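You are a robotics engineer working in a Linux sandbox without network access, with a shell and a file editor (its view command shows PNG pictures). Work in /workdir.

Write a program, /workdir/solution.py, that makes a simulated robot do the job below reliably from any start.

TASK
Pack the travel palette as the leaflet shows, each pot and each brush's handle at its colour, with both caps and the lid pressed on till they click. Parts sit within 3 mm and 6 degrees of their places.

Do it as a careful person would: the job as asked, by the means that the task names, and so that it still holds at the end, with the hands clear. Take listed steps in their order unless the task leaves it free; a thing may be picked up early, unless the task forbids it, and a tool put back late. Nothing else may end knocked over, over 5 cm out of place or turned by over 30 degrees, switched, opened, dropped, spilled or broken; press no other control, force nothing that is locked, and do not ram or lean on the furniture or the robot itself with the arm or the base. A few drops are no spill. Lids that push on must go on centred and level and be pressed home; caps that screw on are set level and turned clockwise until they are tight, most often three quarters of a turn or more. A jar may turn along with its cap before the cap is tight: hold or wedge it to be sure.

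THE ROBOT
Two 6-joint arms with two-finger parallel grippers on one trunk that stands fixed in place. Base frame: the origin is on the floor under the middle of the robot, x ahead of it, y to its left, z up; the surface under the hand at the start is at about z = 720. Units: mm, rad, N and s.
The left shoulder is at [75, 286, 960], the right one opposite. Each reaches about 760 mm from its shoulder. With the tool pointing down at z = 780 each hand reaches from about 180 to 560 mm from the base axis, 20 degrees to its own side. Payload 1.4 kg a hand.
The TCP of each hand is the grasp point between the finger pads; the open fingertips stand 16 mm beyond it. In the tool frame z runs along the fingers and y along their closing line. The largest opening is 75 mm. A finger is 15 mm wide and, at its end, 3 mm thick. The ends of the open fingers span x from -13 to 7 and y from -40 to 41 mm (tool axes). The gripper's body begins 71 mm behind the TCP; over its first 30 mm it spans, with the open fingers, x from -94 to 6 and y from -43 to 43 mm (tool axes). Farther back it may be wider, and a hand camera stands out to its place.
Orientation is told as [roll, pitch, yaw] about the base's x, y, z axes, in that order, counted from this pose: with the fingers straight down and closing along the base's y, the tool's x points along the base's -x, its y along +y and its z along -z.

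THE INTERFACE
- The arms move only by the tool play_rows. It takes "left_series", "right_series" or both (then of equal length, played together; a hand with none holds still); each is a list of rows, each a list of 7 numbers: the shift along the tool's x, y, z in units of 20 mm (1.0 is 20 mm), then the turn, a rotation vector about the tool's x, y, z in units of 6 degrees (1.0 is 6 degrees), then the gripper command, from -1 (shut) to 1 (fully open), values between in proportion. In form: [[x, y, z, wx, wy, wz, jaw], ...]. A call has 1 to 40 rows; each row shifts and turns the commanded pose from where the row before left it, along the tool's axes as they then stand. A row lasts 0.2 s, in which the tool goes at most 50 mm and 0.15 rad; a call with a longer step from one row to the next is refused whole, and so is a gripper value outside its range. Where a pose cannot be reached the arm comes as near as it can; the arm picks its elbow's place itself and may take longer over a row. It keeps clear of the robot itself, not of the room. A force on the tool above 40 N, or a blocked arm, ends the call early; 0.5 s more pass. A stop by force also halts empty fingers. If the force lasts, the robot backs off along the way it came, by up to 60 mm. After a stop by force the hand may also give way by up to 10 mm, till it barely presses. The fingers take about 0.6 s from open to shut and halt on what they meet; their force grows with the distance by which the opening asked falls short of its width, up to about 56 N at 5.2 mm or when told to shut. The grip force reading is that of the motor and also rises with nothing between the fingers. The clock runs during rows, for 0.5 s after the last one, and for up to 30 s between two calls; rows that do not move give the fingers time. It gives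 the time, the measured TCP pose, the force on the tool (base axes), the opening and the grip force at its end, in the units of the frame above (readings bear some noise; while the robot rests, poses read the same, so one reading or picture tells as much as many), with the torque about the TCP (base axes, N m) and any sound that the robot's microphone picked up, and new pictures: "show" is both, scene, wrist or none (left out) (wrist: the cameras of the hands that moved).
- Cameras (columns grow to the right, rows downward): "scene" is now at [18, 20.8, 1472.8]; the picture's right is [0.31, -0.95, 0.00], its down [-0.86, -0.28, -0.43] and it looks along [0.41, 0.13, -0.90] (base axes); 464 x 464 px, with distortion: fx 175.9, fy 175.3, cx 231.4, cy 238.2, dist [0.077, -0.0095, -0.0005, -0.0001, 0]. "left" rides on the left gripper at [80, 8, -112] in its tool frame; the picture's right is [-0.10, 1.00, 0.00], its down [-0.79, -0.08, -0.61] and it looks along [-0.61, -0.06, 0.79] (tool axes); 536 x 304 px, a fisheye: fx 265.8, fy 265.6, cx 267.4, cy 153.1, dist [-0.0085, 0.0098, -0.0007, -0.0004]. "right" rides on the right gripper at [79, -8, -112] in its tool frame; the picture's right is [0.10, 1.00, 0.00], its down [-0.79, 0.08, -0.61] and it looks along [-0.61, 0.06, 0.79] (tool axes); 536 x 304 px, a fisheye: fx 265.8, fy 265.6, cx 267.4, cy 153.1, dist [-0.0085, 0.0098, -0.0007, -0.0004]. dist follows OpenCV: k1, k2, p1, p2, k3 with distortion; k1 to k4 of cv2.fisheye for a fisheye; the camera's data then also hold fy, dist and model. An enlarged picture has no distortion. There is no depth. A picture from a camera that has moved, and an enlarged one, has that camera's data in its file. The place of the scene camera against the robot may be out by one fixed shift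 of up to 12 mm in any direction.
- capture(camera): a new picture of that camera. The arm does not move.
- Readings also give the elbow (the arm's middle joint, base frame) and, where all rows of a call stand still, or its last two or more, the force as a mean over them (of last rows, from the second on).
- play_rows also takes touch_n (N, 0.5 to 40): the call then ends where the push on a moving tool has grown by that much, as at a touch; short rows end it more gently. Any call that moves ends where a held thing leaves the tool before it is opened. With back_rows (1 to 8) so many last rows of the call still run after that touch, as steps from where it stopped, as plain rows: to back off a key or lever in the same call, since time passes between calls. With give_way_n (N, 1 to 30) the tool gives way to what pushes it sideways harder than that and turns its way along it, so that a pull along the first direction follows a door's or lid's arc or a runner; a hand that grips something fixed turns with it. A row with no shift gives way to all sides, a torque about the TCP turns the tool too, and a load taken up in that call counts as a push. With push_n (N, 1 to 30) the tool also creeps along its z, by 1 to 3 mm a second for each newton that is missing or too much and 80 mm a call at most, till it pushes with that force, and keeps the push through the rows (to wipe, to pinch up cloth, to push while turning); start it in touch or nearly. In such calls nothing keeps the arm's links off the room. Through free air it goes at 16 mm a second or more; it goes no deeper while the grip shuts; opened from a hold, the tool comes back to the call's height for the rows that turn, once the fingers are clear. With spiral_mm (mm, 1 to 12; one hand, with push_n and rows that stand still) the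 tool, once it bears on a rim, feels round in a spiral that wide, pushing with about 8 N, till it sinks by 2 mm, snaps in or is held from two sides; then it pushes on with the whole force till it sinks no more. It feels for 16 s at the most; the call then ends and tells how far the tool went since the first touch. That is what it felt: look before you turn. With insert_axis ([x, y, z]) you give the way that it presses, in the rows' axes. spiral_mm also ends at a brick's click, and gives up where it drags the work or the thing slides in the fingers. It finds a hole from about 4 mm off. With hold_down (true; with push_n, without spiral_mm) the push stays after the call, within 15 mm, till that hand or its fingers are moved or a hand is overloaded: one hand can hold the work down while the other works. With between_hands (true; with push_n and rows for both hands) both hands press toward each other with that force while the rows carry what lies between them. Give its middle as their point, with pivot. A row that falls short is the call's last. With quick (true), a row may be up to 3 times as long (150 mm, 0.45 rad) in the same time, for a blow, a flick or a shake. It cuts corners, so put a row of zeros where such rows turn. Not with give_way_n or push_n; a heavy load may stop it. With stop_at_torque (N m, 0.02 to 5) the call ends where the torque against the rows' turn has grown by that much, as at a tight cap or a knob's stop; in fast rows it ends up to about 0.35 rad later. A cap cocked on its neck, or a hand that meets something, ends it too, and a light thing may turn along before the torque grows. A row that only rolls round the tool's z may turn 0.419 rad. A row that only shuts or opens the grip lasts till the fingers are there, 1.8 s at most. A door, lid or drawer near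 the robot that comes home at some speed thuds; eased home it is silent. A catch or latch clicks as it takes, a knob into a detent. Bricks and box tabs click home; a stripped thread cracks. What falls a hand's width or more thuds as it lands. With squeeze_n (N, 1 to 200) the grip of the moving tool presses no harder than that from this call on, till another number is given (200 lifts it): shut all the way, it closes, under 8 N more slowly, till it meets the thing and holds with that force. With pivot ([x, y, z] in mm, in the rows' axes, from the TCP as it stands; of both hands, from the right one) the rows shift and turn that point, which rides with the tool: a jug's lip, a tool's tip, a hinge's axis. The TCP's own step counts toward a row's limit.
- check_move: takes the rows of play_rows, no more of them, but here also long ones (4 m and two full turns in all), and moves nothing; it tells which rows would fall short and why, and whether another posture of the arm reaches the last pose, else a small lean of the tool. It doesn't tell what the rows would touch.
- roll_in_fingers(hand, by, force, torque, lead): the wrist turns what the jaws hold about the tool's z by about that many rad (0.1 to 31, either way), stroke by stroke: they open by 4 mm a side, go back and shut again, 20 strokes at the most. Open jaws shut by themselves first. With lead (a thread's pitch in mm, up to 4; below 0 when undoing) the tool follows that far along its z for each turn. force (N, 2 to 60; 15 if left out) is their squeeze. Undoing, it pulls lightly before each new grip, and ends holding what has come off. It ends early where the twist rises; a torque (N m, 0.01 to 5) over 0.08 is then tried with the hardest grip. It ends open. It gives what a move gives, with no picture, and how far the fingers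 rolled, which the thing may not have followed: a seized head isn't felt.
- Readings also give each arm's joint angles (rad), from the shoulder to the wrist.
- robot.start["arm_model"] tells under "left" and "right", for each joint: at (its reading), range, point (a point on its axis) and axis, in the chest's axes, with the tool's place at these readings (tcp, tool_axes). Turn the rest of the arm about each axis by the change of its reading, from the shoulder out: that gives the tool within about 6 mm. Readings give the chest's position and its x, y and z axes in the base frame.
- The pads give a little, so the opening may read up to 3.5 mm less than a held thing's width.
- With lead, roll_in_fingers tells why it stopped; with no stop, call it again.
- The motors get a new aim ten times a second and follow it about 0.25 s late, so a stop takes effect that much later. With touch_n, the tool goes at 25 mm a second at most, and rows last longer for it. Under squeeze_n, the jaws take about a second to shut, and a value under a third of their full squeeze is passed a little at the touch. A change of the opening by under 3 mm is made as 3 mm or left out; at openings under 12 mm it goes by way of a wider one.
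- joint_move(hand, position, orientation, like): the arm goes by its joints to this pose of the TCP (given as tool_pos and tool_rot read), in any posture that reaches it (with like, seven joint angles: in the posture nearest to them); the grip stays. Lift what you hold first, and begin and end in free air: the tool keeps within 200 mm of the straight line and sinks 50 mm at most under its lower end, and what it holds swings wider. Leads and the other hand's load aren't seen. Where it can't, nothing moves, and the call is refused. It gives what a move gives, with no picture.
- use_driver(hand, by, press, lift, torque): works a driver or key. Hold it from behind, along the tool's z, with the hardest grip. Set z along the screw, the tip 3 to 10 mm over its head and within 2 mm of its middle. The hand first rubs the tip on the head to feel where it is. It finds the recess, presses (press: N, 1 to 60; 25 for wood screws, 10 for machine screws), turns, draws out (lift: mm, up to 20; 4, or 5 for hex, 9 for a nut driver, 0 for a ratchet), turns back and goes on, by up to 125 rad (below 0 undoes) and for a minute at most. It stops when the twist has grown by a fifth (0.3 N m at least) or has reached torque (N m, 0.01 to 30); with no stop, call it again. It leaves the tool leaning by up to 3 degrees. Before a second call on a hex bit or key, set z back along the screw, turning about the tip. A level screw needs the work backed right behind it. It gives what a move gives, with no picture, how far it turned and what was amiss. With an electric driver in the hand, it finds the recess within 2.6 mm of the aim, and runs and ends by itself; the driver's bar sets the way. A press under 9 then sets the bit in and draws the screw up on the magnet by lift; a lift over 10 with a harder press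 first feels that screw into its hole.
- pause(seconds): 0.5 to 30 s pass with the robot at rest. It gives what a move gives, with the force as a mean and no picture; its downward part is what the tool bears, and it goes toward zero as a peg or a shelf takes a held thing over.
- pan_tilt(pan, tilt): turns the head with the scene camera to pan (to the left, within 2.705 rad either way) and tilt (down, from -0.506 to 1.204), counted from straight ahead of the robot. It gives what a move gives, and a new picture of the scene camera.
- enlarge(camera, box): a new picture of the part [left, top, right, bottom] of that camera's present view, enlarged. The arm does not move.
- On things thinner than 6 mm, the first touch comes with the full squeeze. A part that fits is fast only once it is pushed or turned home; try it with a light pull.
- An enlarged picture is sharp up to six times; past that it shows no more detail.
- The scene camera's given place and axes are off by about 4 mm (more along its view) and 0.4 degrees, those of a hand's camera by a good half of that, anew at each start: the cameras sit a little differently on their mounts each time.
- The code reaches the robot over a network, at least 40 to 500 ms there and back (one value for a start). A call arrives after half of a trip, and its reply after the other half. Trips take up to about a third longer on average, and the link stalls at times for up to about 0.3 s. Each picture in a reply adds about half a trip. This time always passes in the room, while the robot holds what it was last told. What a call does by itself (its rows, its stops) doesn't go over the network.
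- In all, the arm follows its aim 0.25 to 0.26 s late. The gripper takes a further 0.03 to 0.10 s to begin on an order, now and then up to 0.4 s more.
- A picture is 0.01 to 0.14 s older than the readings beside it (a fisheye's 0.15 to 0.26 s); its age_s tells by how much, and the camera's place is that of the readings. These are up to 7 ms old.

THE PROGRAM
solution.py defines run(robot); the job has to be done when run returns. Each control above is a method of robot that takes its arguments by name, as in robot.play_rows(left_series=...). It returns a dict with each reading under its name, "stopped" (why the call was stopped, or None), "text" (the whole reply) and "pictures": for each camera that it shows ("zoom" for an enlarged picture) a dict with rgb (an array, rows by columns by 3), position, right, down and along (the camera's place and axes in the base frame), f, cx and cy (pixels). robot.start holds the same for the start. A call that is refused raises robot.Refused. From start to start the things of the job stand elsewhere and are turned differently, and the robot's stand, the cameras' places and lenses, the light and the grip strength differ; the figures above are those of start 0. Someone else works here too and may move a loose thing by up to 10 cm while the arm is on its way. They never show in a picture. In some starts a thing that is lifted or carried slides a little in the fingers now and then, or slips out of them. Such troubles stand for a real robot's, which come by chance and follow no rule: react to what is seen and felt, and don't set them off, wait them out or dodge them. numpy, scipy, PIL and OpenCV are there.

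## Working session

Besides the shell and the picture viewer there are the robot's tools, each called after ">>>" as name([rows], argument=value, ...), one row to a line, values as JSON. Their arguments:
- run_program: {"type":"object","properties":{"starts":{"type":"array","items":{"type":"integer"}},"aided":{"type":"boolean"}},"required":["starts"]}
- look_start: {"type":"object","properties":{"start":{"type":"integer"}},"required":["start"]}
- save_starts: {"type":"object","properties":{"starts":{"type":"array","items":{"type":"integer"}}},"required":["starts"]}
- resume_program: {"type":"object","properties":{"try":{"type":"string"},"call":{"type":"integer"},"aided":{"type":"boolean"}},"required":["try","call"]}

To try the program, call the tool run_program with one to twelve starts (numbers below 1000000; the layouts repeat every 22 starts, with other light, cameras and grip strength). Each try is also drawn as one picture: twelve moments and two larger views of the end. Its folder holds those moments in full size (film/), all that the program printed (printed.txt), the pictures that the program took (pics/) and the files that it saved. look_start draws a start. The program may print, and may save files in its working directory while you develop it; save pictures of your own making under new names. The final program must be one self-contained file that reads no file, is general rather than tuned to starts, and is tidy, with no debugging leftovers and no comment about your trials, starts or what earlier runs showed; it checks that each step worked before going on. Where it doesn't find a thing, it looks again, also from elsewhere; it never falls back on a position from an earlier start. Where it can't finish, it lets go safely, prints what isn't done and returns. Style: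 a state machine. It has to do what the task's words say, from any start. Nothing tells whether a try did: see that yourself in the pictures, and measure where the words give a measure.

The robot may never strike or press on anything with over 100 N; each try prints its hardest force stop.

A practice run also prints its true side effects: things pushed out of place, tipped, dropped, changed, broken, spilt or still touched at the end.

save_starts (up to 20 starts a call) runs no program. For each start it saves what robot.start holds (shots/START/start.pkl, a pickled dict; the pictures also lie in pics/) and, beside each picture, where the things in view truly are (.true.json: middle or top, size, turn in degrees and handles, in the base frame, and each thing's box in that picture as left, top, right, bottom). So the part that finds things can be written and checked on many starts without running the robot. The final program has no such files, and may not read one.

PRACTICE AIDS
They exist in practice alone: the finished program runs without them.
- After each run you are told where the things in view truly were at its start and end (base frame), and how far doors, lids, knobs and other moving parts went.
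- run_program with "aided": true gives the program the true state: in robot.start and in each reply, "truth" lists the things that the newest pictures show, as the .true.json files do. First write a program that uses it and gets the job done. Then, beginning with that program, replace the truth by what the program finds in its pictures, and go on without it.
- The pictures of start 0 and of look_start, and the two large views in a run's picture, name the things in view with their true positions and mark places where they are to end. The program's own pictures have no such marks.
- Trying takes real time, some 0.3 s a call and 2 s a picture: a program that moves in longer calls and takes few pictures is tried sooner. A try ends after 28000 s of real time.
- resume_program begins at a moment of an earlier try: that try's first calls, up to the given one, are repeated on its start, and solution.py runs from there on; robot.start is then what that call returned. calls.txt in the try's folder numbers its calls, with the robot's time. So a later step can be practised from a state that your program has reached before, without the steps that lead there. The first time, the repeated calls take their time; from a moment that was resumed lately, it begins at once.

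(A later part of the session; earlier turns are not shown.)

View /workdir/pics/leaf.png

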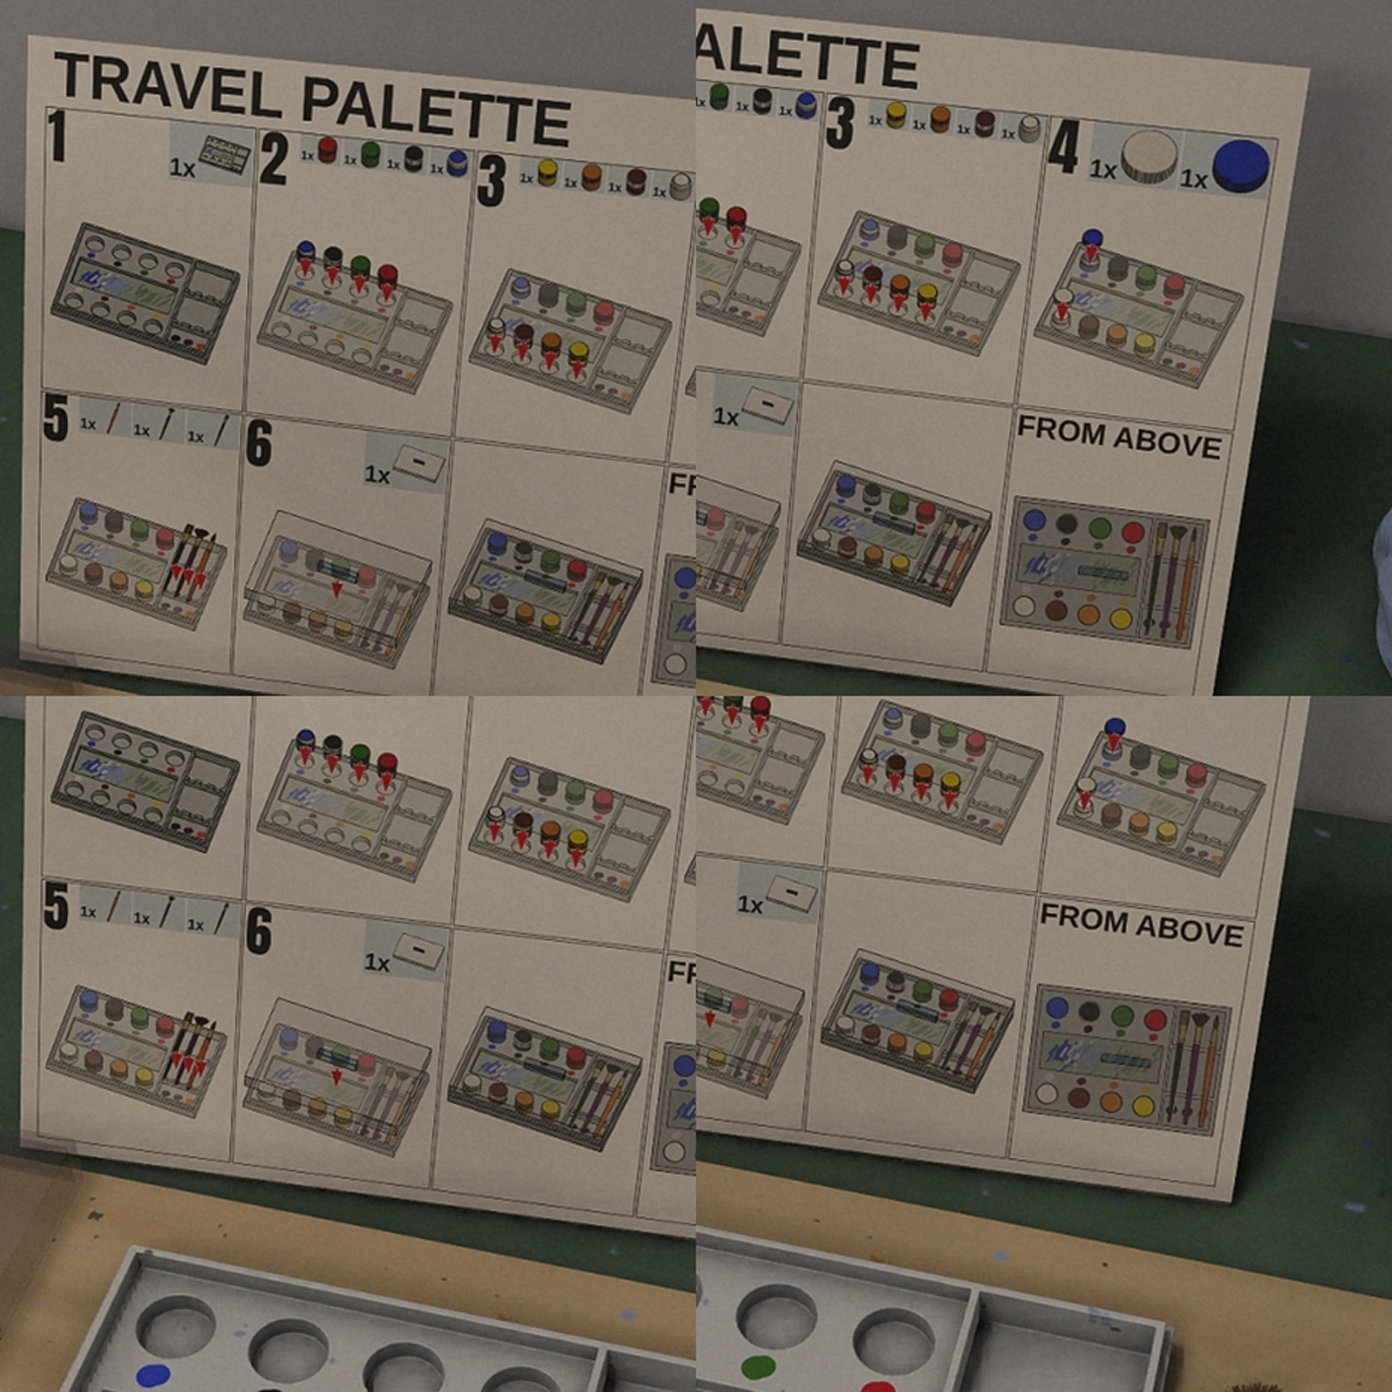

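View /workdir/pics/oth.png

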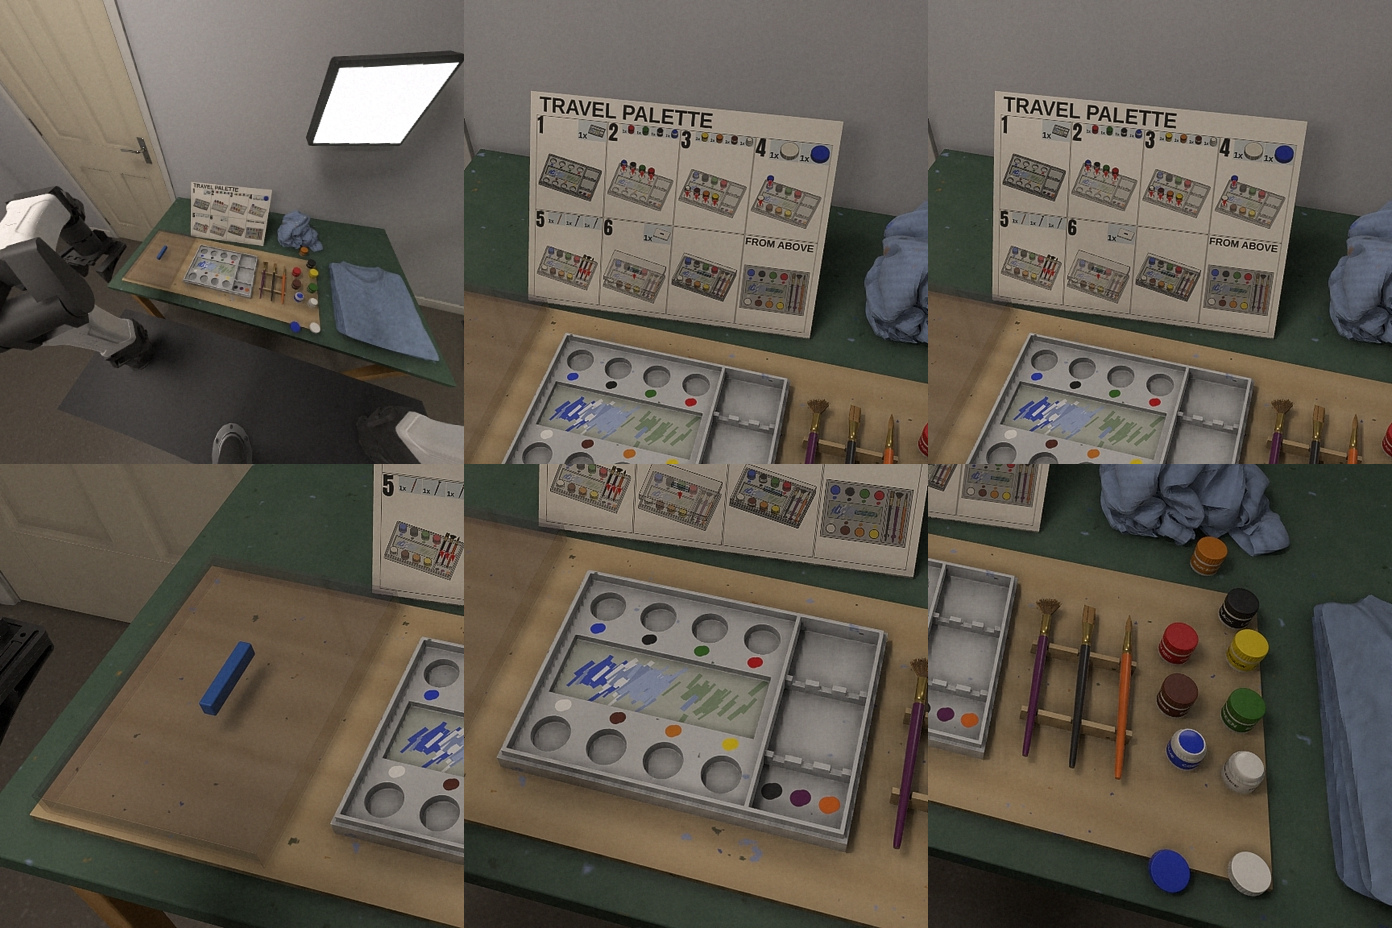

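View /workdir/runs/004_start0/film.png

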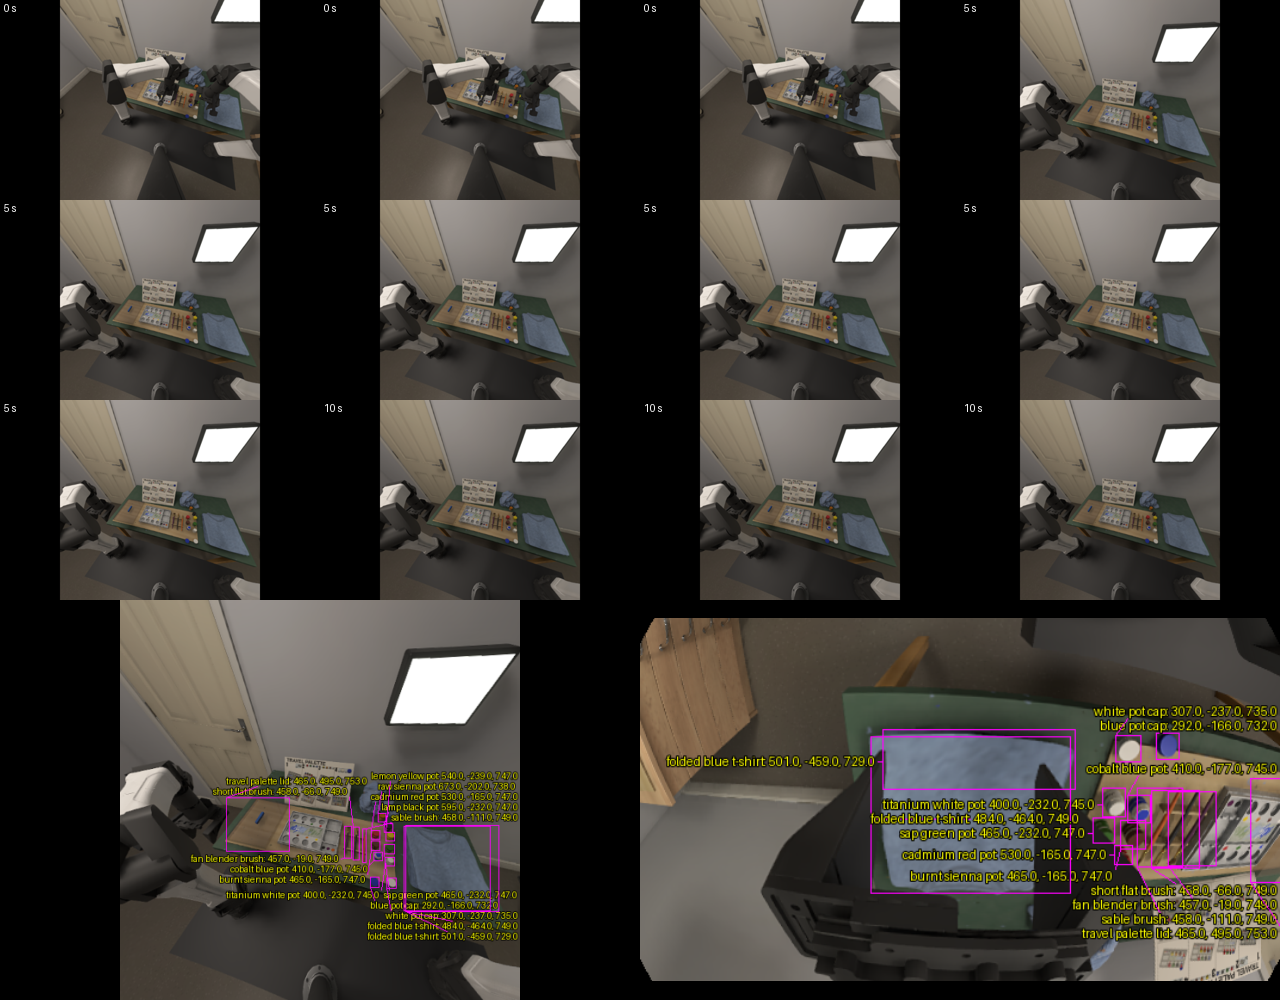

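```bash
mkdir -p /workdir/dev && cd /workdir/dev && cat > base.py <<'E'
import numpy as np, cv2, pickle, time
from scipy.spatial.transform import Rotation as Rot
np.set_printoptions(precision=2,suppress=True,linewidth=200)
R0=np.diag([-1.,1,-1])
def rot(rpy): return Rot.from_euler('xyz',rpy).as_matrix()@R0
def rpy_of(R): return Rot.from_matrix(R@R0).as_euler('xyz')
def rv(R): return Rot.from_matrix(R).as_rotvec()
def ex(w): return Rot.from_rotvec(w).as_matrix()
def orient(yaw,pitch): return ex([0,0,np.radians(yaw)])@ex([0,-np.radians(pitch),0])@R0
class Kin:
    def __init__(s,start,h):
        m=start['arm_model'][h]; k=[0,1,3,4,5,6]; c=np.array(start['chest position'])
        s.at=np.array(m['at'])[k]; s.rng=np.array(m['range'])[k]; s.pt=np.array(m['point'])[k]+c
        s.ax=np.array(m['axis'])[k]; s.ax/=np.linalg.norm(s.ax,axis=1)[:,None]
        s.tcp=np.array(m['tcp'])+c; U,_,V=np.linalg.svd(np.array(m['tool_axes']).T); s.R=U@V
    def fk(s,q,full=False):
        R=np.eye(3); t=np.zeros(3); P=[];A=[];Rs=[];ts=[]
        for i in range(6):
            P.append(R@s.pt[i]+t); A.append(R@s.ax[i])
            Ri=ex(s.ax[i]*(q[i]-s.at[i])); t=t+R@(s.pt[i]-Ri@s.pt[i]); R=R@Ri; Rs.append(R); ts.append(t)
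        p=R@s.tcp+t
        return (p,R@s.R,np.array(P),np.array(A)) if full else (p,R@s.R)
    def ik(s,p,R,q=None):
        q=s.at.copy() if q is None else np.array(q,float)
        for it in range(60):
            p0,Rr,P,A=s.fk(q,True); e=np.r_[p-p0,200*rv(R@Rr.T)]
            if np.linalg.norm(e)<.05: break
            J=np.vstack([np.cross(A,p0-P).T,200*A.T]); d=np.linalg.solve(J.T@J+30*np.eye(6),J.T@e)
            q=np.clip(q+d*min(1,.4/np.abs(d).max()),s.rng[:,0],s.rng[:,1])
        return q,np.linalg.norm(e)
def qof(r,h): return np.array(r[h+'_joint angles'])[[0,1,3,4,5,6]]
def pose(r,h): return np.array(r[h+'_tool_pos']),rot(r[h+'_tool_rot'])
def slim(r): return {k:v for k,v in r.items() if k not in('text','arm_model')}
def rows_to(p0,Ra,p1,Rb,jaw,step=30,astep=.12,n=None):
    w=rv(Ra.T@Rb); n=n or max(1,int(np.ceil(max(np.linalg.norm(p1-p0)/step,np.linalg.norm(w)/astep))))
    rows=[];R=Ra
    for i in range(n):
        rows.append([*(R.T@(p1-p0)/n/20),*(w/n/np.radians(6)),jaw]); R=R@ex(w/n)
    return [[float(x) for x in r] for r in rows]
E
cat > e1.py <<'E'
def run(robot):
    s=robot.start; h='left'; K=Kin(s,h); log=[]
    robot.joint_move(hand='right',position=[200,-480,1000],orientation=[0,0,0])
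    cp,cR=pose(s,h)
    def go(p,R,tag='',jaw=1,extra=0,**k):
        nonlocal cp,cR
        p=np.array(p,float)
        rows=rows_to(cp,cR,p,R,jaw,**k)+[[0,0,0,0,0,0,jaw]]*extra; r=robot.play_rows(left_series=rows); cp,cR=p,R
        mp,mR=pose(r,h); q=qof(r,h); qc,_=K.ik(p,R,q); fp,fR=K.fk(q)
        print(tag,r['time_s'],'cmd',p,'err',mp-p,np.degrees(rv(mR@R.T)),'dq(mrad)',np.round(1000*(q-qc)),'F',r[h+'_contact_force'],'fk',np.round(fp-mp,1),r['stopped'])
        return r
    R=orient(0,0)
    r=go([400,180,850],R,'big'); print(r['text'])
    for i in range(3): go(cp,R,'still')
    for ax in range(3):
        d=np.eye(3)[ax]
        for i in range(7): go(cp+d,R,'+%d'%ax)
        for i in range(10): go(cp-d,R,'-%d'%ax)
    go([400,180,900],R,'up'); go([400,180,820],R,'down'); go([480,180,820],R,'out'); go([300,100,820],R,'in')
    go([400,180,820],R,'slow',step=5)
    r=robot.pause(seconds=3); print(pose(r,h)[0])
    print(robot.check_move(left_series=rows_to(cp,cR,np.array([700,100,800.]),R,1)))
E
cat base.py e1.py > ../solution.py
```

```text
(no output)
```

>>> run_program(starts=[0])

```text
start 0: the program ran to its end; ended at 78 s after 63 calls; force stops 0; side effects: none; picture: runs/005_start0/film.png
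truly, at the start (base frame, mm): cobalt blue pot middle [410.0, -177.0, 745.0], turned -118.0 degrees; lamp black pot middle [595.0, -232.0, 747.0], turned -90.0 degrees; sap green pot middle [465.0, -232.0, 747.0], turned -90.0 degrees; cadmium red pot middle [530.0, -165.0, 747.0], turned -90.0 degrees; titanium white pot middle [400.0, -232.0, 745.0], turned -90.0 degrees; burnt sienna pot middle [465.0, -165.0, 747.0], turned -90.0 degrees; raw sienna pot middle [673.0, -202.0, 738.0], turned -172.0 degrees; lemon yellow pot middle [540.0, -239.0, 747.0], turned -73.0 degrees; short flat brush middle [458.0, -66.0, 749.0], turned -90.0 degrees; fan blender brush middle [457.0, -19.0, 749.0], turned -90.0 degrees; sable brush middle [458.0, -111.0, 749.0], turned -90.0 degrees; blue pot cap middle [292.0, -166.0, 732.0], turned 1.0 degrees; white pot cap middle [307.0, -237.0, 735.0], turned 139.0 degrees; travel palette lid middle [465.0, 495.0, 753.0], turned 0.0 degrees; palette tray middle [465.0, 180.0, 742.0], turned -90.0 degrees; palette board middle [465.0, 180.0, 735.0], turned -90.0 degrees
truly, at the end (base frame, mm): cobalt blue pot middle [410.0, -177.0, 745.0], turned -118.0 degrees; lamp black pot middle [595.0, -232.0, 747.0], turned -90.0 degrees; sap green pot middle [465.0, -232.0, 747.0], turned -90.0 degrees; cadmium red pot middle [530.0, -165.0, 747.0], turned -90.0 degrees; titanium white pot middle [400.0, -232.0, 745.0], turned -90.0 degrees; burnt sienna pot middle [465.0, -165.0, 747.0], turned -90.0 degrees; raw sienna pot middle [673.0, -202.0, 738.0], turned -172.0 degrees; lemon yellow pot middle [540.0, -239.0, 747.0], turned -73.0 degrees; short flat brush middle [458.0, -66.0, 749.0], turned -90.0 degrees; fan blender brush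 middle [457.0, -19.0, 749.0], turned -90.0 degrees; sable brush middle [458.0, -111.0, 749.0], turned -90.0 degrees; blue pot cap middle [292.0, -166.0, 732.0], turned 1.0 degrees; white pot cap middle [307.0, -237.0, 735.0], turned 139.0 degrees; travel palette lid middle [465.0, 495.0, 753.0], turned 0.0 degrees; palette tray middle [465.0, 180.0, 742.0], turned -90.0 degrees; palette board middle [465.0, 180.0, 735.0], turned -90.0 degrees
97. 177. 855.] err [ 1.5  0.6 -0.6] [-0.   -0.11 -0.11] dq(mrad) [-3.  4. -4. -2.  0. -3.] F [2.3, 0.5, 0.1] fk [ 0.1  0.2 -0.1] None
-2 54.1 cmd [397. 177. 854.] err [1.4 0.5 0.4] [ 0.    0.   -0.11] dq(mrad) [-3.  3. -6.  2.  0. -3.] F [0.0, 0.7, 0.7] fk [ 0.2  0.3 -0.1] None
-2 55.2 cmd [397. 177. 853.] err [1.7 0.5 1.3] [-0.   -0.11 -0.11] dq(mrad) [-3.  1. -8.  3.  0. -3.] F [0.4, 0.0, -0.4] fk [ 0.3  0.2 -0.1] None
-2 56.2 cmd [397. 177. 852.] err [0.9 0.6 1. ] [-0.   -0.11 -0.11] dq(mrad) [-1.  0. -5.  4.  0. -3.] F [0.1, 0.0, 0.1] fk [ 0.  -0.3  0.1] None
-2 57.3 cmd [397. 177. 851.] err [1.3 0.6 1.6] [-0.11 -0.23 -0.11] dq(mrad) [-3. -1. -5.  5.  0. -3.] F [0.1, 0.3, 0.1] fk [-0.3  0.4  0. ] None
-2 58.4 cmd [397. 177. 850.] err [0.1 0.6 1.1] [-0.   -0.11 -0.11] dq(mrad) [-1. -3. -0.  1.  0. -3.] F [1.2, 0.2, 0.8] fk [ 0.  -0.1 -0.1] None
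-2 59.4 cmd [397. 177. 849.] err [0.5 0.5 1.4] [-0.11 -0.23 -0.11] dq(mrad) [-1. -4.  1. -0.  0. -3.] F [0.6, -0.5, 1.1] fk [-0.2 -0.  -0.2] None
-2 60.5 cmd [397. 177. 848.] err [0.2 0.6 1.4] [-0.11 -0.23 -0.11] dq(mrad) [-1. -5.  3. -1.  0. -3.] F [1.0, 0.4, 1.4] fk [-0.2 -0.  -0.1] None
-2 61.6 cmd [397. 177. 847.] err [0.7 0.6 2.1] [-0.11 -0.29 -0.11] dq(mrad) [-1. -7.  1.  2.  0. -3.] F [-0.5, 0.2, 0.2] fk [-0.5 -0.1  0.1] None
up 62.8 cmd [400. 180. 900.] err [-2.5 -0.5 -1.9] [ 0.11  0.17 -0.11] dq(mrad) [ 4. -3. 14. -7.  0.  2.] F [-0.8, -0.4, -1.4] fk [-0.  -0.4 -0.2] None
down 64.3 cmd [400. 180. 820.] err [ 1.5 -1.3  3. ] [-0.12 -0.52 -0.12] dq(mrad) [ 2. -6. -5.  2.  0.  1.] F [1.7, -0.7, 0.9] fk [ 0.1 -0.1  0.1] None
out 65.7 cmd [480. 180. 820.] err [-2.7 -1.4  3.5] [ 0.   -0.23  0.  ] dq(mrad) [  5. -20.  22.  -6.   0.   4.] F [-4.4, 1.9, -0.3] fk [-0.2 -0.3 -0. ] None
in 68.0 cmd [300. 100. 820.] err [-0.1 -1.2 -0.5] [-0.11  0.29 -0.06] dq(mrad) [ 1.  8. -8.  5. -4. -1.] F [0.8, -1.0, -1.1] fk [ 0.   0.3 -0.2] None
slow 74.1 cmd [400. 180. 820.] err [-1.7 -0.8  0.3] [-0.11 -0.4  -0.  ] dq(mrad) [  2. -11.  16. -11.   0.   2.] F [-1.6, 0.4, 0.1] fk [0.1 0.4 0. ] None
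[398.3 179.2 820.3]
{'stopped': None, 'text': 'left hand would fall short: row 5, 6, 7, 8, 9, 10, 11 (row 5: joint 4 at its end (1 is at the shoulder); short by 15.0 mm and 0.0 rad; no clear posture reaches the last pose from here)', 'left hand would fall short': 'row 5, 6, 7, 8, 9, 10, 11 (row 5: joint 4 at its end (1 is at the shoulder); short by 15.0 mm and 0.0 rad; no clear posture reaches the last pose from here)', 'pictures': {}}
```

```bash
cd /workdir/runs; ls; cat $(ls -d 0*_start0 | tail -1)/printed.txt | grep -v '^right_' | cut -c1-230
```

```text
002_start1
004_start0
005_start0
big 4.2 cmd [400. 180. 850.] err [-1.6 -0.9  2.2] [ 0.11  0.06 -0.  ] dq(mrad) [ 4. -5. -1.  8.  0.  2.] F [-2.5, 0.5, -0.2] fk [-0.  -0.3 -0.1] None
time_s: 4.2
left_tool_pos: [398.4, 179.1, 852.2]
left_tool_rot: [0.002, 0.001, 0.0]
left_contact_force: [-2.5, 0.5, -0.2]
left_moment: [-0.03, 0.05, 0.06]
left_opening: 75.0
left_grip_force: 0.1
left_joint angles: [0.307, 0.583, 0.0, 1.585, 0.976, 1.571, 0.305]
left_elbow: [218.1, 250.1, 1180.0]
left joints allow a turn about the tool's z of: [2.443, -1.745]
chest position: [0.0, -0.1, 960.1]
chest axes: [[1.0, 0.0, 0.0], [0.0, 1.0, 0.0], [0.0, 0.0, 1.0]]
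head pan, tilt: [0.314, 1.122]
still 5.2 cmd [400. 180. 850.] err [-1.7 -1.1  2.3] [0.   0.06 0.  ] dq(mrad) [ 4. -5. -1.  8.  0.  4.] F [-1.8, 0.3, -0.4] fk [ 0.1 -0.2 -0.2] None
still 6.3 cmd [400. 180. 850.] err [-1.7 -1.1  2.3] [0.   0.06 0.  ] dq(mrad) [ 4. -5. -1.  8.  0.  4.] F [-2.3, -0.1, 0.1] fk [ 0.1 -0.2 -0.2] None
still 7.3 cmd [400. 180. 850.] err [-1.7 -1.1  2.3] [0.   0.06 0.  ] dq(mrad) [ 4. -5. -1.  8.  0.  4.] F [-2.1, -0.1, -0.2] fk [ 0.1 -0.2 -0.2] None
+0 8.4 cmd [401. 180. 850.] err [ 0.4 -1.2  2.2] [ 0.   -0.11  0.  ] dq(mrad) [ 3. -1. -6.  6.  0.  3.] F [-3.1, 0.7, -0.3] fk [-0.1 -0.2 -0.4] None
+0 9.5 cmd [402. 180. 850.] err [ 0.9 -1.3  2.3] [-0.11 -0.29 -0.  ] dq(mrad) [ 3. -3. -5.  4.  0.  3.] F [1.1, 0.1, 0.4] fk [-0.1 -0.1 -0.2] None
+0 10.5 cmd [403. 180. 850.] err [ 1.4 -1.5  1.7] [-0.11 -0.23 -0.  ] dq(mrad) [ 4.  1. -9.  4.  0.  3.] F [-2.4, 0.3, -0.2] fk [-0.2 -0.3 -0.1] None
+0 11.6 cmd [404. 180. 850.] err [ 0.6 -1.4  1.8] [-0.11 -0.29 -0.  ] dq(mrad) [ 4. -3. -3.  0.  0.  2.] F [-0.3, -0.1, 0.0] fk [ 0.1 -0.5 -0.3] None
+0 12.7 cmd [405. 180. 850.] err [-0.5 -1.5  1.3] [-0.11 -0.23 -0.  ] dq(mrad) [ 5. -5.  3. -2.  0.  5.] F [-1.0, -0.3, -0.2] fk [ 0.  -0.4 -0.1] None
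+0 13.7 cmd [406. 180. 850.] err [-1.2 -1.4  1.2] [-0.11 -0.23 -0.  ] dq(mrad) [ 6. -9.  7. -2.  0.  4.] F [-1.8, -0.4, 0.0] fk [-0.4 -0.4  0.3] None
+0 14.8 cmd [407. 180. 850.] err [-0.6 -1.2  0.8] [-0.11 -0.29 -0.  ] dq(mrad) [ 4. -6.  6. -4.  0.  2.] F [0.0, 0.0, 0.2] fk [-0.2 -0.3 -0. ] None
-0 15.9 cmd [406. 180. 850.] err [ 0.3 -1.6  0.9] [-0.11 -0.29 -0.11] dq(mrad) [ 4. -3.  0. -2.  0.  4.] F [-0.3, -0.9, -0.7] fk [-0.1 -0.  -0.1] None
-0 16.9 cmd [405. 180. 850.] err [ 0.4 -1.3  0.4] [-0.11 -0.23 -0.11] dq(mrad) [ 3. -1. -2. -2.  0.  1.] F [0.5, -1.4, 0.5] fk [ 0.5 -0.1  0.4] None
-0 18.0 cmd [404. 180. 850.] err [-0.6 -1.  -0.7] [ 0.    0.11 -0.11] dq(mrad) [ 2.  2. -1.  0.  0.  0.] F [1.5, -0.1, -0.3] fk [0.3 0.2 0.1] None
-0 19.1 cmd [403. 180. 850.] err [-0.3 -0.7 -1. ] [ 0.11  0.23 -0.11] dq(mrad) [ 2.  4. -3.  2.  0.  1.] F [1.8, -0.1, 0.2] fk [0.2 0.1 0.3] None
-0 20.1 cmd [402. 180. 850.] err [ 0.2 -0.2 -0.4] [ 0.11  0.23 -0.  ] dq(mrad) [ 1.  4. -5.  5.  0.  1.] F [3.7, -0.9, -1.7] fk [-0.1 -0.1  0.2] None
-0 21.2 cmd [401. 180. 850.] err [-0.2 -0.3 -0.7] [ 0.06  0.29 -0.11] dq(mrad) [ 2.  6. -6.  4.  0. -0.] F [2.4, -0.2, -1.2] fk [ 0.4 -0.5  0.1] None
-0 22.2 cmd [400. 180. 850.] err [ 0.6  0.4 -0.9] [ 0.06  0.29 -0.  ] dq(mrad) [-1.  7. -8.  4.  0. -1.] F [2.1, -0.2, 1.1] fk [ 0.2 -0.3  0.1] None
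-0 23.3 cmd [399. 180. 850.] err [ 0.   0.  -0.4] [ 0.06  0.29 -0.11] dq(mrad) [ 1.  6. -8.  6.  0. -2.] F [1.6, -0.6, -0.2] fk [ 0.5 -0.3  0.3] None
-0 24.4 cmd [398. 180. 850.] err [ 0.  -0.6 -1. ] [ 0.06  0.29 -0.23] dq(mrad) [ 1.  7. -7.  6.  0. -2.] F [4.1, -1.0, 0.7] fk [-0.1  0.5  0.2] None
-0 25.4 cmd [397. 180. 850.] err [-0.5  0.1 -1. ] [ 0.06  0.29 -0.23] dq(mrad) [ 0.  6. -3.  3.  0. -3.] F [2.8, 0.4, -0.5] fk [ 0.2  0.1 -0.1] None
+1 26.5 cmd [397. 181. 850.] err [-0.8  0.  -1.4] [ 0.06  0.29 -0.11] dq(mrad) [ 1.  5. -0.  2.  0. -1.] F [1.4, -0.9, -0.4] fk [-0.3 -0.2 -0.1] None
+1 27.5 cmd [397. 182. 850.] err [-0.3 -0.4 -1.4] [ 0.06  0.23 -0.  ] dq(mrad) [ 2.  4. -2.  2.  0.  2.] F [0.9, 0.3, 0.3] fk [-0.1 -0.2  0.6] None
+1 28.6 cmd [397. 183. 850.] err [-0.5 -1.3 -1.4] [ 0.06  0.23 -0.  ] dq(mrad) [ 4.  5. -2.  2.  0.  4.] F [0.6, -0.1, -0.3] fk [-0.5 -0.1  0.2] None
+1 29.7 cmd [397. 184. 850.] err [-0.2 -1.3 -1.3] [ 0.06  0.23 -0.  ] dq(mrad) [ 3.  6. -3.  3.  0.  3.] F [1.1, -0.5, 0.3] fk [-0.4  0.4  0.1] None
+1 30.7 cmd [397. 185. 850.] err [ 0.2 -1.1 -1.3] [ 0.06  0.23 -0.  ] dq(mrad) [ 4.  7. -5.  2.  0.  4.] F [0.7, -0.6, 0.6] fk [-0.2 -0.6 -0. ] None
+1 31.8 cmd [397. 186. 850.] err [-0.1 -1.6 -1.3] [ 0.06  0.23 -0.  ] dq(mrad) [ 4.  7. -4.  2.  0.  4.] F [0.9, 0.1, 0.0] fk [-0.5 -0.  -0.2] None
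+1 32.9 cmd [397. 187. 850.] err [-0.1 -1.9 -1. ] [ 0.06  0.23 -0.  ] dq(mrad) [ 5.  4. -3.  3.  0.  5.] F [1.0, -0.9, -0.3] fk [-0.5  0.1  0.4] None
-1 33.9 cmd [397. 186. 850.] err [-1.1 -2.2 -1.1] [ 0.06  0.23 -0.23] dq(mrad) [ 6.  5. -4.  2.  0.  2.] F [-2.8, 0.7, -0.6] fk [ 0.5 -0.1  0.2] None
-1 35.0 cmd [397. 185. 850.] err [-0.9 -0.8 -1. ] [ 0.06  0.23 -0.11] dq(mrad) [ 4.  4. -2.  2.  0. -0.] F [-0.5, 0.1, -0.7] fk [ 0.3 -0.5  0.1] None
-1 36.0 cmd [397. 184. 850.] err [-0.8  0.2 -1. ] [ 0.06  0.23 -0.11] dq(mrad) [ 2.  3. -0.  1.  0. -2.] F [-0.1, 1.3, 0.2] fk [ 0.2 -0.5  0.1] None
-1 37.1 cmd [397. 183. 850.] err [-0.7  0.4 -0.8] [ 0.    0.11 -0.11] dq(mrad) [ 0.  2.  1.  0.  0. -1.] F [-0.1, -0.2, -1.0] fk [-0.  -0.2 -0.1] None
-1 38.2 cmd [397. 182. 850.] err [-0.5  0.9 -0.8] [ 0.    0.11 -0.11] dq(mrad) [-2.  1.  3. -0.  0. -2.] F [-1.2, 0.8, -0.1] fk [-0.2  0.3 -0.1] None
-1 39.2 cmd [397. 181. 850.] err [1.  0.6 0.2] [-0.11 -0.23 -0.  ] dq(mrad) [-3. -0. -0. -1.  0. -3.] F [0.2, -0.1, -0.6] fk [-0.4  0.3 -0.1] None
-1 40.3 cmd [397. 180. 850.] err [0.9 1.4 0.3] [-0.11 -0.23 -0.11] dq(mrad) [-3. -1.  2. -2.  0. -5.] F [-0.7, 0.2, -0.4] fk [-0.5 -0.2 -0.2] None
-1 41.4 cmd [397. 179. 850.] err [0.7 0.9 0.1] [-0.11 -0.23 -0.11] dq(mrad) [-2. -2.  1. -2.  0. -3.] F [-0.9, 0.0, -0.5] fk [-0.  -0.1  0.4] None
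-1 42.4 cmd [397. 178. 850.] err [0.6 0.8 0. ] [-0.11 -0.23 -0.11] dq(mrad) [-3. -2.  1. -3.  0. -5.] F [-2.3, 1.4, -0.7] fk [0.2 0.2 0.2] None
-1 43.5 cmd [397. 177. 850.] err [0.7 1.8 0.3] [-0.11 -0.23 -0.11] dq(mrad) [-5. -3.  2. -4.  0. -7.] F [-1.9, 0.3, -0.2] fk [0.4 0.1 0.1] None
+2 44.5 cmd [397. 177. 851.] err [ 0.   1.3 -0.1] [-0.   -0.11 -0.11] dq(mrad) [-3. -1.  4. -4.  0. -5.] F [0.0, 0.3, 0.0] fk [ 0.2  0.  -0.4] None
+2 45.6 cmd [397. 177. 852.] err [ 0.1  1.5 -1.1] [-0.   -0.11 -0.11] dq(mrad) [-3.  0.  6. -7.  0. -5.] F [0.5, -0.2, 0.3] fk [ 0.1 -0.2 -0.4] None
+2 46.7 cmd [397. 177. 853.] err [-1.1  1.6 -1.9] [ 0.    0.23 -0.11] dq(mrad) [-3.  2.  8. -5.  0. -5.] F [-0.2, -0.7, -0.8] fk [-0.1  0.2 -0.3] None
+2 47.7 cmd [397. 177. 854.] err [-1.   1.5 -2.5] [ 0.11  0.23 -0.11] dq(mrad) [-3.  3.  8. -5.  0. -5.] F [0.2, 0.7, -1.1] fk [-0.2  0.3 -0.2] None
+2 48.8 cmd [397. 177. 855.] err [-1.   1.5 -3.5] [ 0.    0.23 -0.11] dq(mrad) [ -3.   4.  10. -11.   0.  -5.] F [-0.6, 0.3, -0.6] fk [ 0.2  0.2 -0.3] None
+2 49.9 cmd [397. 177. 856.] err [ 1.3  0.7 -1.8] [ 0.    0.   -0.11] dq(mrad) [-3.  6.  0. -5.  0. -5.] F [-1.4, -0.2, -0.9] fk [-0.4  0.4 -0.3] None
+2 50.9 cmd [397. 177. 857.] err [ 1.2  0.5 -2.5] [ 0.    0.   -0.11] dq(mrad) [-1.  7.  0. -6.  0. -3.] F [-0.6, 0.3, -0.3] fk [-0.3 -0.2 -0.1] None
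-2 52.0 cmd [397. 177. 856.] err [ 1.2  0.5 -1.5] [ 0.    0.   -0.11] dq(mrad) [-1.  5. -2. -3.  0. -3.] F [-0.4, 0.7, -0.8] fk [-0.3 -0.2 -0.1] None
-2 53.0 cmd [397. 177. 855.] err [ 1.5  0.6 -0.6] [-0.   -0.11 -0.11] dq(mrad) [-3.  4. -4. -2.  0. -3.] F [2.3, 0.5, 0.1] fk [ 0.1  0.2 -0.1] None
-2 54.1 cmd [397. 177. 854.] err [1.4 0.5 0.4] [ 0.    0.   -0.11] dq(mrad) [-3.  3. -6.  2.  0. -3.] F [0.0, 0.7, 0.7] fk [ 0.2  0.3 -0.1] None
-2 55.2 cmd [397. 177. 853.] err [1.7 0.5 1.3] [-0.   -0.11 -0.11] dq(mrad) [-3.  1. -8.  3.  0. -3.] F [0.4, 0.0, -0.4] fk [ 0.3  0.2 -0.1] None
-2 56.2 cmd [397. 177. 852.] err [0.9 0.6 1. ] [-0.   -0.11 -0.11] dq(mrad) [-1.  0. -5.  4.  0. -3.] F [0.1, 0.0, 0.1] fk [ 0.  -0.3  0.1] None
-2 57.3 cmd [397. 177. 851.] err [1.3 0.6 1.6] [-0.11 -0.23 -0.11] dq(mrad) [-3. -1. -5.  5.  0. -3.] F [0.1, 0.3, 0.1] fk [-0.3  0.4  0. ] None
-2 58.4 cmd [397. 177. 850.] err [0.1 0.6 1.1] [-0.   -0.11 -0.11] dq(mrad) [-1. -3. -0.  1.  0. -3.] F [1.2, 0.2, 0.8] fk [ 0.  -0.1 -0.1] None
-2 59.4 cmd [397. 177. 849.] err [0.5 0.5 1.4] [-0.11 -0.23 -0.11] dq(mrad) [-1. -4.  1. -0.  0. -3.] F [0.6, -0.5, 1.1] fk [-0.2 -0.  -0.2] None
-2 60.5 cmd [397. 177. 848.] err [0.2 0.6 1.4] [-0.11 -0.23 -0.11] dq(mrad) [-1. -5.  3. -1.  0. -3.] F [1.0, 0.4, 1.4] fk [-0.2 -0.  -0.1] None
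-2 61.6 cmd [397. 177. 847.] err [0.7 0.6 2.1] [-0.11 -0.29 -0.11] dq(mrad) [-1. -7.  1.  2.  0. -3.] F [-0.5, 0.2, 0.2] fk [-0.5 -0.1  0.1] None
up 62.8 cmd [400. 180. 900.] err [-2.5 -0.5 -1.9] [ 0.11  0.17 -0.11] dq(mrad) [ 4. -3. 14. -7.  0.  2.] F [-0.8, -0.4, -1.4] fk [-0.  -0.4 -0.2] None
down 64.3 cmd [400. 180. 820.] err [ 1.5 -1.3  3. ] [-0.12 -0.52 -0.12] dq(mrad) [ 2. -6. -5.  2.  0.  1.] F [1.7, -0.7, 0.9] fk [ 0.1 -0.1  0.1] None
out 65.7 cmd [480. 180. 820.] err [-2.7 -1.4  3.5] [ 0.   -0.23  0.  ] dq(mrad) [  5. -20.  22.  -6.   0.   4.] F [-4.4, 1.9, -0.3] fk [-0.2 -0.3 -0. ] None
in 68.0 cmd [300. 100. 820.] err [-0.1 -1.2 -0.5] [-0.11  0.29 -0.06] dq(mrad) [ 1.  8. -8.  5. -4. -1.] F [0.8, -1.0, -1.1] fk [ 0.   0.3 -0.2] None
slow 74.1 cmd [400. 180. 820.] err [-1.7 -0.8  0.3] [-0.11 -0.4  -0.  ] dq(mrad) [  2. -11.  16. -11.   0.   2.] F [-1.6, 0.4, 0.1] fk [0.1 0.4 0. ] None
[398.3 179.2 820.3]
{'stopped': None, 'text': 'left hand would fall short: row 5, 6, 7, 8, 9, 10, 11 (row 5: joint 4 at its end (1 is at the shoulder); short by 15.0 mm and 0.0 rad; no clear posture reaches the last pose from here)', 'left hand would
```

```bash
cd /workdir/dev && cat >> base.py <<'E'
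class Arm:
    def __init__(s,robot,h):
        s.robot=robot;s.h=h;s.K=Kin(robot.start,h);s.p,s.R=pose(robot.start,h);s.jaw=1
    def go(s,p,R=None,jaw=None,extra=0,step=30,**k):
        p=np.array(p,float); R=s.R if R is None else R
        rows=rows_to(s.p,s.R,p,R,s.jaw,step=step)
        if jaw is not None: s.jaw=jaw; extra=max(extra,1)
        rows+=[[0,0,0,0,0,0,s.jaw]]*extra
        r=s.robot.play_rows(**{s.h+'_series':rows},**k); s.p,s.R=p,R; s.r=r
        if r['stopped']: print('STOP',r['stopped'])
        return r
LOG=[]
def keep(tag,r,extra=None):
    LOG.append((tag,slim(r),extra))
def dump(robot):
    pickle.dump((dict(robot.start),LOG),open('log.pkl','wb'))
E
cat > e2.py <<'E'
def run(robot):
    s=robot.start; T={t['name']:t for t in s['truth']}
    c=np.array(T['sable brush']['centre'])+[7,291,0]; c[2]=0
    L=Arm(robot,'left'); Rr=Arm(robot,'right')
    def shot(a,tag,boxes):
        r=robot.capture(camera=a.h); keep(tag,r,slim(a.r))
        for i,b in enumerate(boxes):
            z=robot.enlarge(camera=a.h,box=b); keep(tag+'_z%d'%i,z,slim(a.r)); p=z['pictures']['zoom']
            if tag=='t0': print({k:(v.shape if k=='rgb' else v) for k,v in p.items()},z['text'])
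    Rr.go([200,-480,1000]);
    L.go(c+[0,40,880],orient(0,0)); shot(L,'t0',[[134,30,402,182],[200,60,334,136],[200,60,300,160]])
    L.go(c+[-70,-105,830],orient(0,0)); shot(L,'slots',[[134,30,402,182]])
    L.go(c+[-10,-105,800],orient(0,0)); shot(L,'slots2',[[134,30,402,182],[200,80,334,156]])
    L.go(c+[-60,-105,800],orient(0,20)); shot(L,'slots3',[[134,30,402,182],[200,80,334,156]])
    L.go(c+[-60,120,800],orient(0,20)); shot(L,'well',[[134,30,402,182],[200,80,334,156]])
    L.go(c+[-130,150,790],orient(0,20)); shot(L,'corner',[[134,30,402,182],[200,80,334,156]])
    L.go(c+[-130,150,850],orient(0,20))
    L.go(c+[-20,315,830],orient(0,10)); shot(L,'lid',[[134,30,402,182],[200,80,334,156]])
    L.go(c+[-150,220,810],orient(0,20)); shot(L,'lid2',[[134,30,402,182],[200,80,334,156]])
    L.go([200,480,1000],orient(0,0))
    Rr.go(c+[-80,-380,900],orient(0,0)); shot(Rr,'pots',[[134,30,402,182]])
    Rr.go(c+[-65,-380,800],orient(0,15)); shot(Rr,'pots2',[[134,30,402,182]])
    Rr.go(c+[-170,-380,790],orient(0,0)); shot(Rr,'caps',[[134,30,402,182]])
    Rr.go(c+[-170,-380,830],orient(0,0))
    Rr.go(c+[-60,-246,810],orient(0,0)); shot(Rr,'brush',[[134,30,402,182]])
    Rr.go(c+[0,-300,810],orient(60,10)); shot(Rr,'brush2',[[134,30,402,182]])
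    Rr.go(c+[0,-300,860],orient(0,10),jaw=-1); shot(Rr,'shut',[[134,30,402,182]])
    Rr.go(c+[0,-300,860],orient(0,10),jaw=0); shot(Rr,'half',[[134,30,402,182]])
    Rr.go([350,-50,1000],orient(90,0)); L.go([330,130,1020],orient(-90,50)); shot(L,'other',[[134,30,402,182]])
    r=robot.pan_tilt(pan=0,tilt=1.1); keep('scene',r)
    keep('scenez',robot.enlarge(camera='scene',box=[130,110,330,310]))
    dump(robot)
E
cat base.py e2.py > ../solution.py
```

```text
(no output)
```

>>> run_program(starts=[2], aided=true)

```text
start 2: the program ran to its end; ended at 47 s after 63 calls; force stops 0; side effects: none; picture: runs/006_start2/film.png
truly, at the start (base frame, mm): cobalt blue pot middle [350.0, -215.0, 745.0], turned -90.0 degrees; lamp black pot middle [566.0, -297.0, 747.0], turned -17.0 degrees; sap green pot middle [404.0, -294.0, 747.0], turned -44.0 degrees; cadmium red pot middle [480.0, -215.0, 747.0], turned -90.0 degrees; titanium white pot middle [326.0, -294.0, 745.0], turned -57.0 degrees; burnt sienna pot middle [415.0, -215.0, 747.0], turned -90.0 degrees; raw sienna pot middle [545.0, -215.0, 747.0], turned -90.0 degrees; lemon yellow pot middle [480.0, -282.0, 747.0], turned -90.0 degrees; short flat brush middle [408.0, -116.0, 749.0], turned -90.0 degrees; fan blender brush middle [407.0, -69.0, 749.0], turned -90.0 degrees; sable brush middle [408.0, -161.0, 749.0], turned -90.0 degrees; blue pot cap middle [294.0, -222.0, 735.0], turned 16.0 degrees; white pot cap middle [245.0, -293.0, 733.0], turned 123.0 degrees; travel palette lid middle [415.0, 445.0, 753.0], turned 0.0 degrees; palette tray middle [415.0, 130.0, 742.0], turned -90.0 degrees; palette board middle [415.0, 130.0, 735.0], turned -90.0 degrees
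truly, at the end (base frame, mm): cobalt blue pot middle [350.0, -215.0, 745.0], turned -90.0 degrees; lamp black pot middle [566.0, -297.0, 747.0], turned -17.0 degrees; sap green pot middle [404.0, -294.0, 747.0], turned -44.0 degrees; cadmium red pot middle [480.0, -215.0, 747.0], turned -90.0 degrees; titanium white pot middle [326.0, -294.0, 745.0], turned -57.0 degrees; burnt sienna pot middle [415.0, -215.0, 747.0], turned -90.0 degrees; raw sienna pot middle [545.0, -215.0, 747.0], turned -90.0 degrees; lemon yellow pot middle [480.0, -282.0, 747.0], turned -90.0 degrees; short flat brush middle [408.0, -116.0, 749.0], turned -90.0 degrees; fan blender brush middle [407.0, -69.0, 749.0], turned -90.0 degrees; sable brush middle [408.0, -161.0, 749.0], turned -90.0 degrees; blue pot cap middle [294.0, -222.0, 735.0], turned 16.0 degrees; white pot cap middle [245.0, -293.0, 733.0], turned 123.0 degrees; travel palette lid middle [415.0, 445.0, 753.0], turned 0.0 degrees; palette tray middle [415.0, 130.0, 742.0], turned -90.0 degrees; palette board middle [415.0, 130.0, 735.0], turned -90.0 degrees
{'position': array([332.6, 179.1, 992.6]), 'right': array([0.09, 1.  , 0.  ]), 'down': array([ 0.79, -0.07,  0.61]), 'along': array([ 0.61, -0.05, -0.79]), 'f': 444.5, 'cx': 266.3, 'cy': 364.4, 'age_s': 0.218, 'rgb': (536, 536, 3)} 1.67 times; it has an f, cx and cy of its own
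{'position': array([332.6, 179.2, 992.6]), 'right': array([0.09, 1.  , 0.  ]), 'down': array([ 0.79, -0.07,  0.61]), 'along': array([ 0.61, -0.05, -0.79]), 'f': 995.3, 'cx': 269.5, 'cy': 486.3, 'age_s': 0.218, 'rgb': (536, 536, 3)} 3.74 times; it has an f, cx and cy of its own
{'position': array([332.7, 179.2, 992.6]), 'right': array([0.09, 1.  , 0.  ]), 'down': array([ 0.79, -0.07,  0.61]), 'along': array([ 0.61, -0.05, -0.79]), 'f': 1334.6, 'cx': 362.8, 'cy': 500.1, 'age_s': 0.218, 'rgb': (536, 536, 3)} 5.02 times; it has an f, cx and cy of its own
```

```bash
cd /workdir/runs; cat $(ls -d 0*_start* | tail -1)/printed.txt | cut -c1-330; cat > /workdir/dev/mont.py <<'E'
import pickle,sys,cv2,numpy as np,glob
def load(run):
    d=sorted(glob.glob('/workdir/runs/%s*'%run))[-1]; return pickle.load(open(d+'/log.pkl','rb'))
def mont(ims,cols,fn,scale=1,gain=1):
    H=max(i.shape[0] for i in ims);W=max(i.shape[1] for i in ims)
    ims=[np.pad(i,((0,H-i.shape[0]),(0,W-i.shape[1]),(0,0))) for i in ims]
    while len(ims)%cols: ims.append(np.zeros_like(ims[0]))
    g=np.vstack([np.hstack(ims[i:i+cols]) for i in range(0,len(ims),cols)])
    g=np.clip(g*float(gain),0,255).astype(np.uint8)
    cv2.imwrite('/workdir/pics/'+fn,cv2.resize(g[:,:,::-1],None,fx=scale,fy=scale,interpolation=cv2.INTER_CUBIC if scale>=1 else cv2.INTER_AREA))
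def lab(im,t):
    im=np.ascontiguousarray(im).copy(); cv2.putText(im,t,(4,14),0,.5,(255,255,0),1); return im
E
cd /workdir/dev; python3 -c "
from mont import *
st,L=load('006')
ims=[lab(list(r['pictures'].values())[0]['rgb'],t) for t,r,e in L]
print([(t,i.shape[:2]) for (t,r,e),i in zip(L,ims)])
mont(ims[:15],3,'m1.png',gain=1.2);mont(ims[15:30],3,'m2.png',gain=1.2);mont(ims[30:],3,'m3.png',gain=1.2)
"
```

```text
{'position': array([332.6, 179.1, 992.6]), 'right': array([0.09, 1.  , 0.  ]), 'down': array([ 0.79, -0.07,  0.61]), 'along': array([ 0.61, -0.05, -0.79]), 'f': 444.5, 'cx': 266.3, 'cy': 364.4, 'age_s': 0.218, 'rgb': (536, 536, 3)} 1.67 times; it has an f, cx and cy of its own
{'position': array([332.6, 179.2, 992.6]), 'right': array([0.09, 1.  , 0.  ]), 'down': array([ 0.79, -0.07,  0.61]), 'along': array([ 0.61, -0.05, -0.79]), 'f': 995.3, 'cx': 269.5, 'cy': 486.3, 'age_s': 0.218, 'rgb': (536, 536, 3)} 3.74 times; it has an f, cx and cy of its own
{'position': array([332.7, 179.2, 992.6]), 'right': array([0.09, 1.  , 0.  ]), 'down': array([ 0.79, -0.07,  0.61]), 'along': array([ 0.61, -0.05, -0.79]), 'f': 1334.6, 'cx': 362.8, 'cy': 500.1, 'age_s': 0.218, 'rgb': (536, 536, 3)} 5.02 times; it has an f, cx and cy of its own
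[('t0', (304, 536)), ('t0_z0', (536, 536)), ('t0_z1', (536, 536)), ('t0_z2', (536, 536)), ('slots', (304, 536)), ('slots_z0', (536, 536)), ('slots2', (304, 536)), ('slots2_z0', (536, 536)), ('slots2_z1', (536, 536)), ('slots3', (304, 536)), ('slots3_z0', (536, 536)), ('slots3_z1', (536, 536)), ('well', (304, 536)), ('well_z0', (536, 536)), ('well_z1', (536, 536)), ('corner', (304, 536)), ('corner_z0', (536, 536)), ('corner_z1', (536, 536)), ('lid', (304, 536)), ('lid_z0', (536, 536)), ('lid_z1', (536, 536)), ('lid2', (304, 536)), ('lid2_z0', (536, 536)), ('lid2_z1', (536, 536)), ('pots', (304, 536)), ('pots_z0', (536, 536)), ('pots2', (304, 536)), ('pots2_z0', (536, 536)), ('caps', (304, 536)), ('caps_z0', (536, 536)), ('brush', (304, 536)), ('brush_z0', (536, 536)), ('brush2', (304, 536)), ('brush2_z0', (536, 536)), ('shut', (304, 536)), ('shut_z0', (536, 536)), ('half', (304, 536)), ('half_z0', (536, 536)), ('other', (304, 536)), ('other_z0', (536, 536)), ('scene', (464, 464)), ('scenez', (464, 464))]
```

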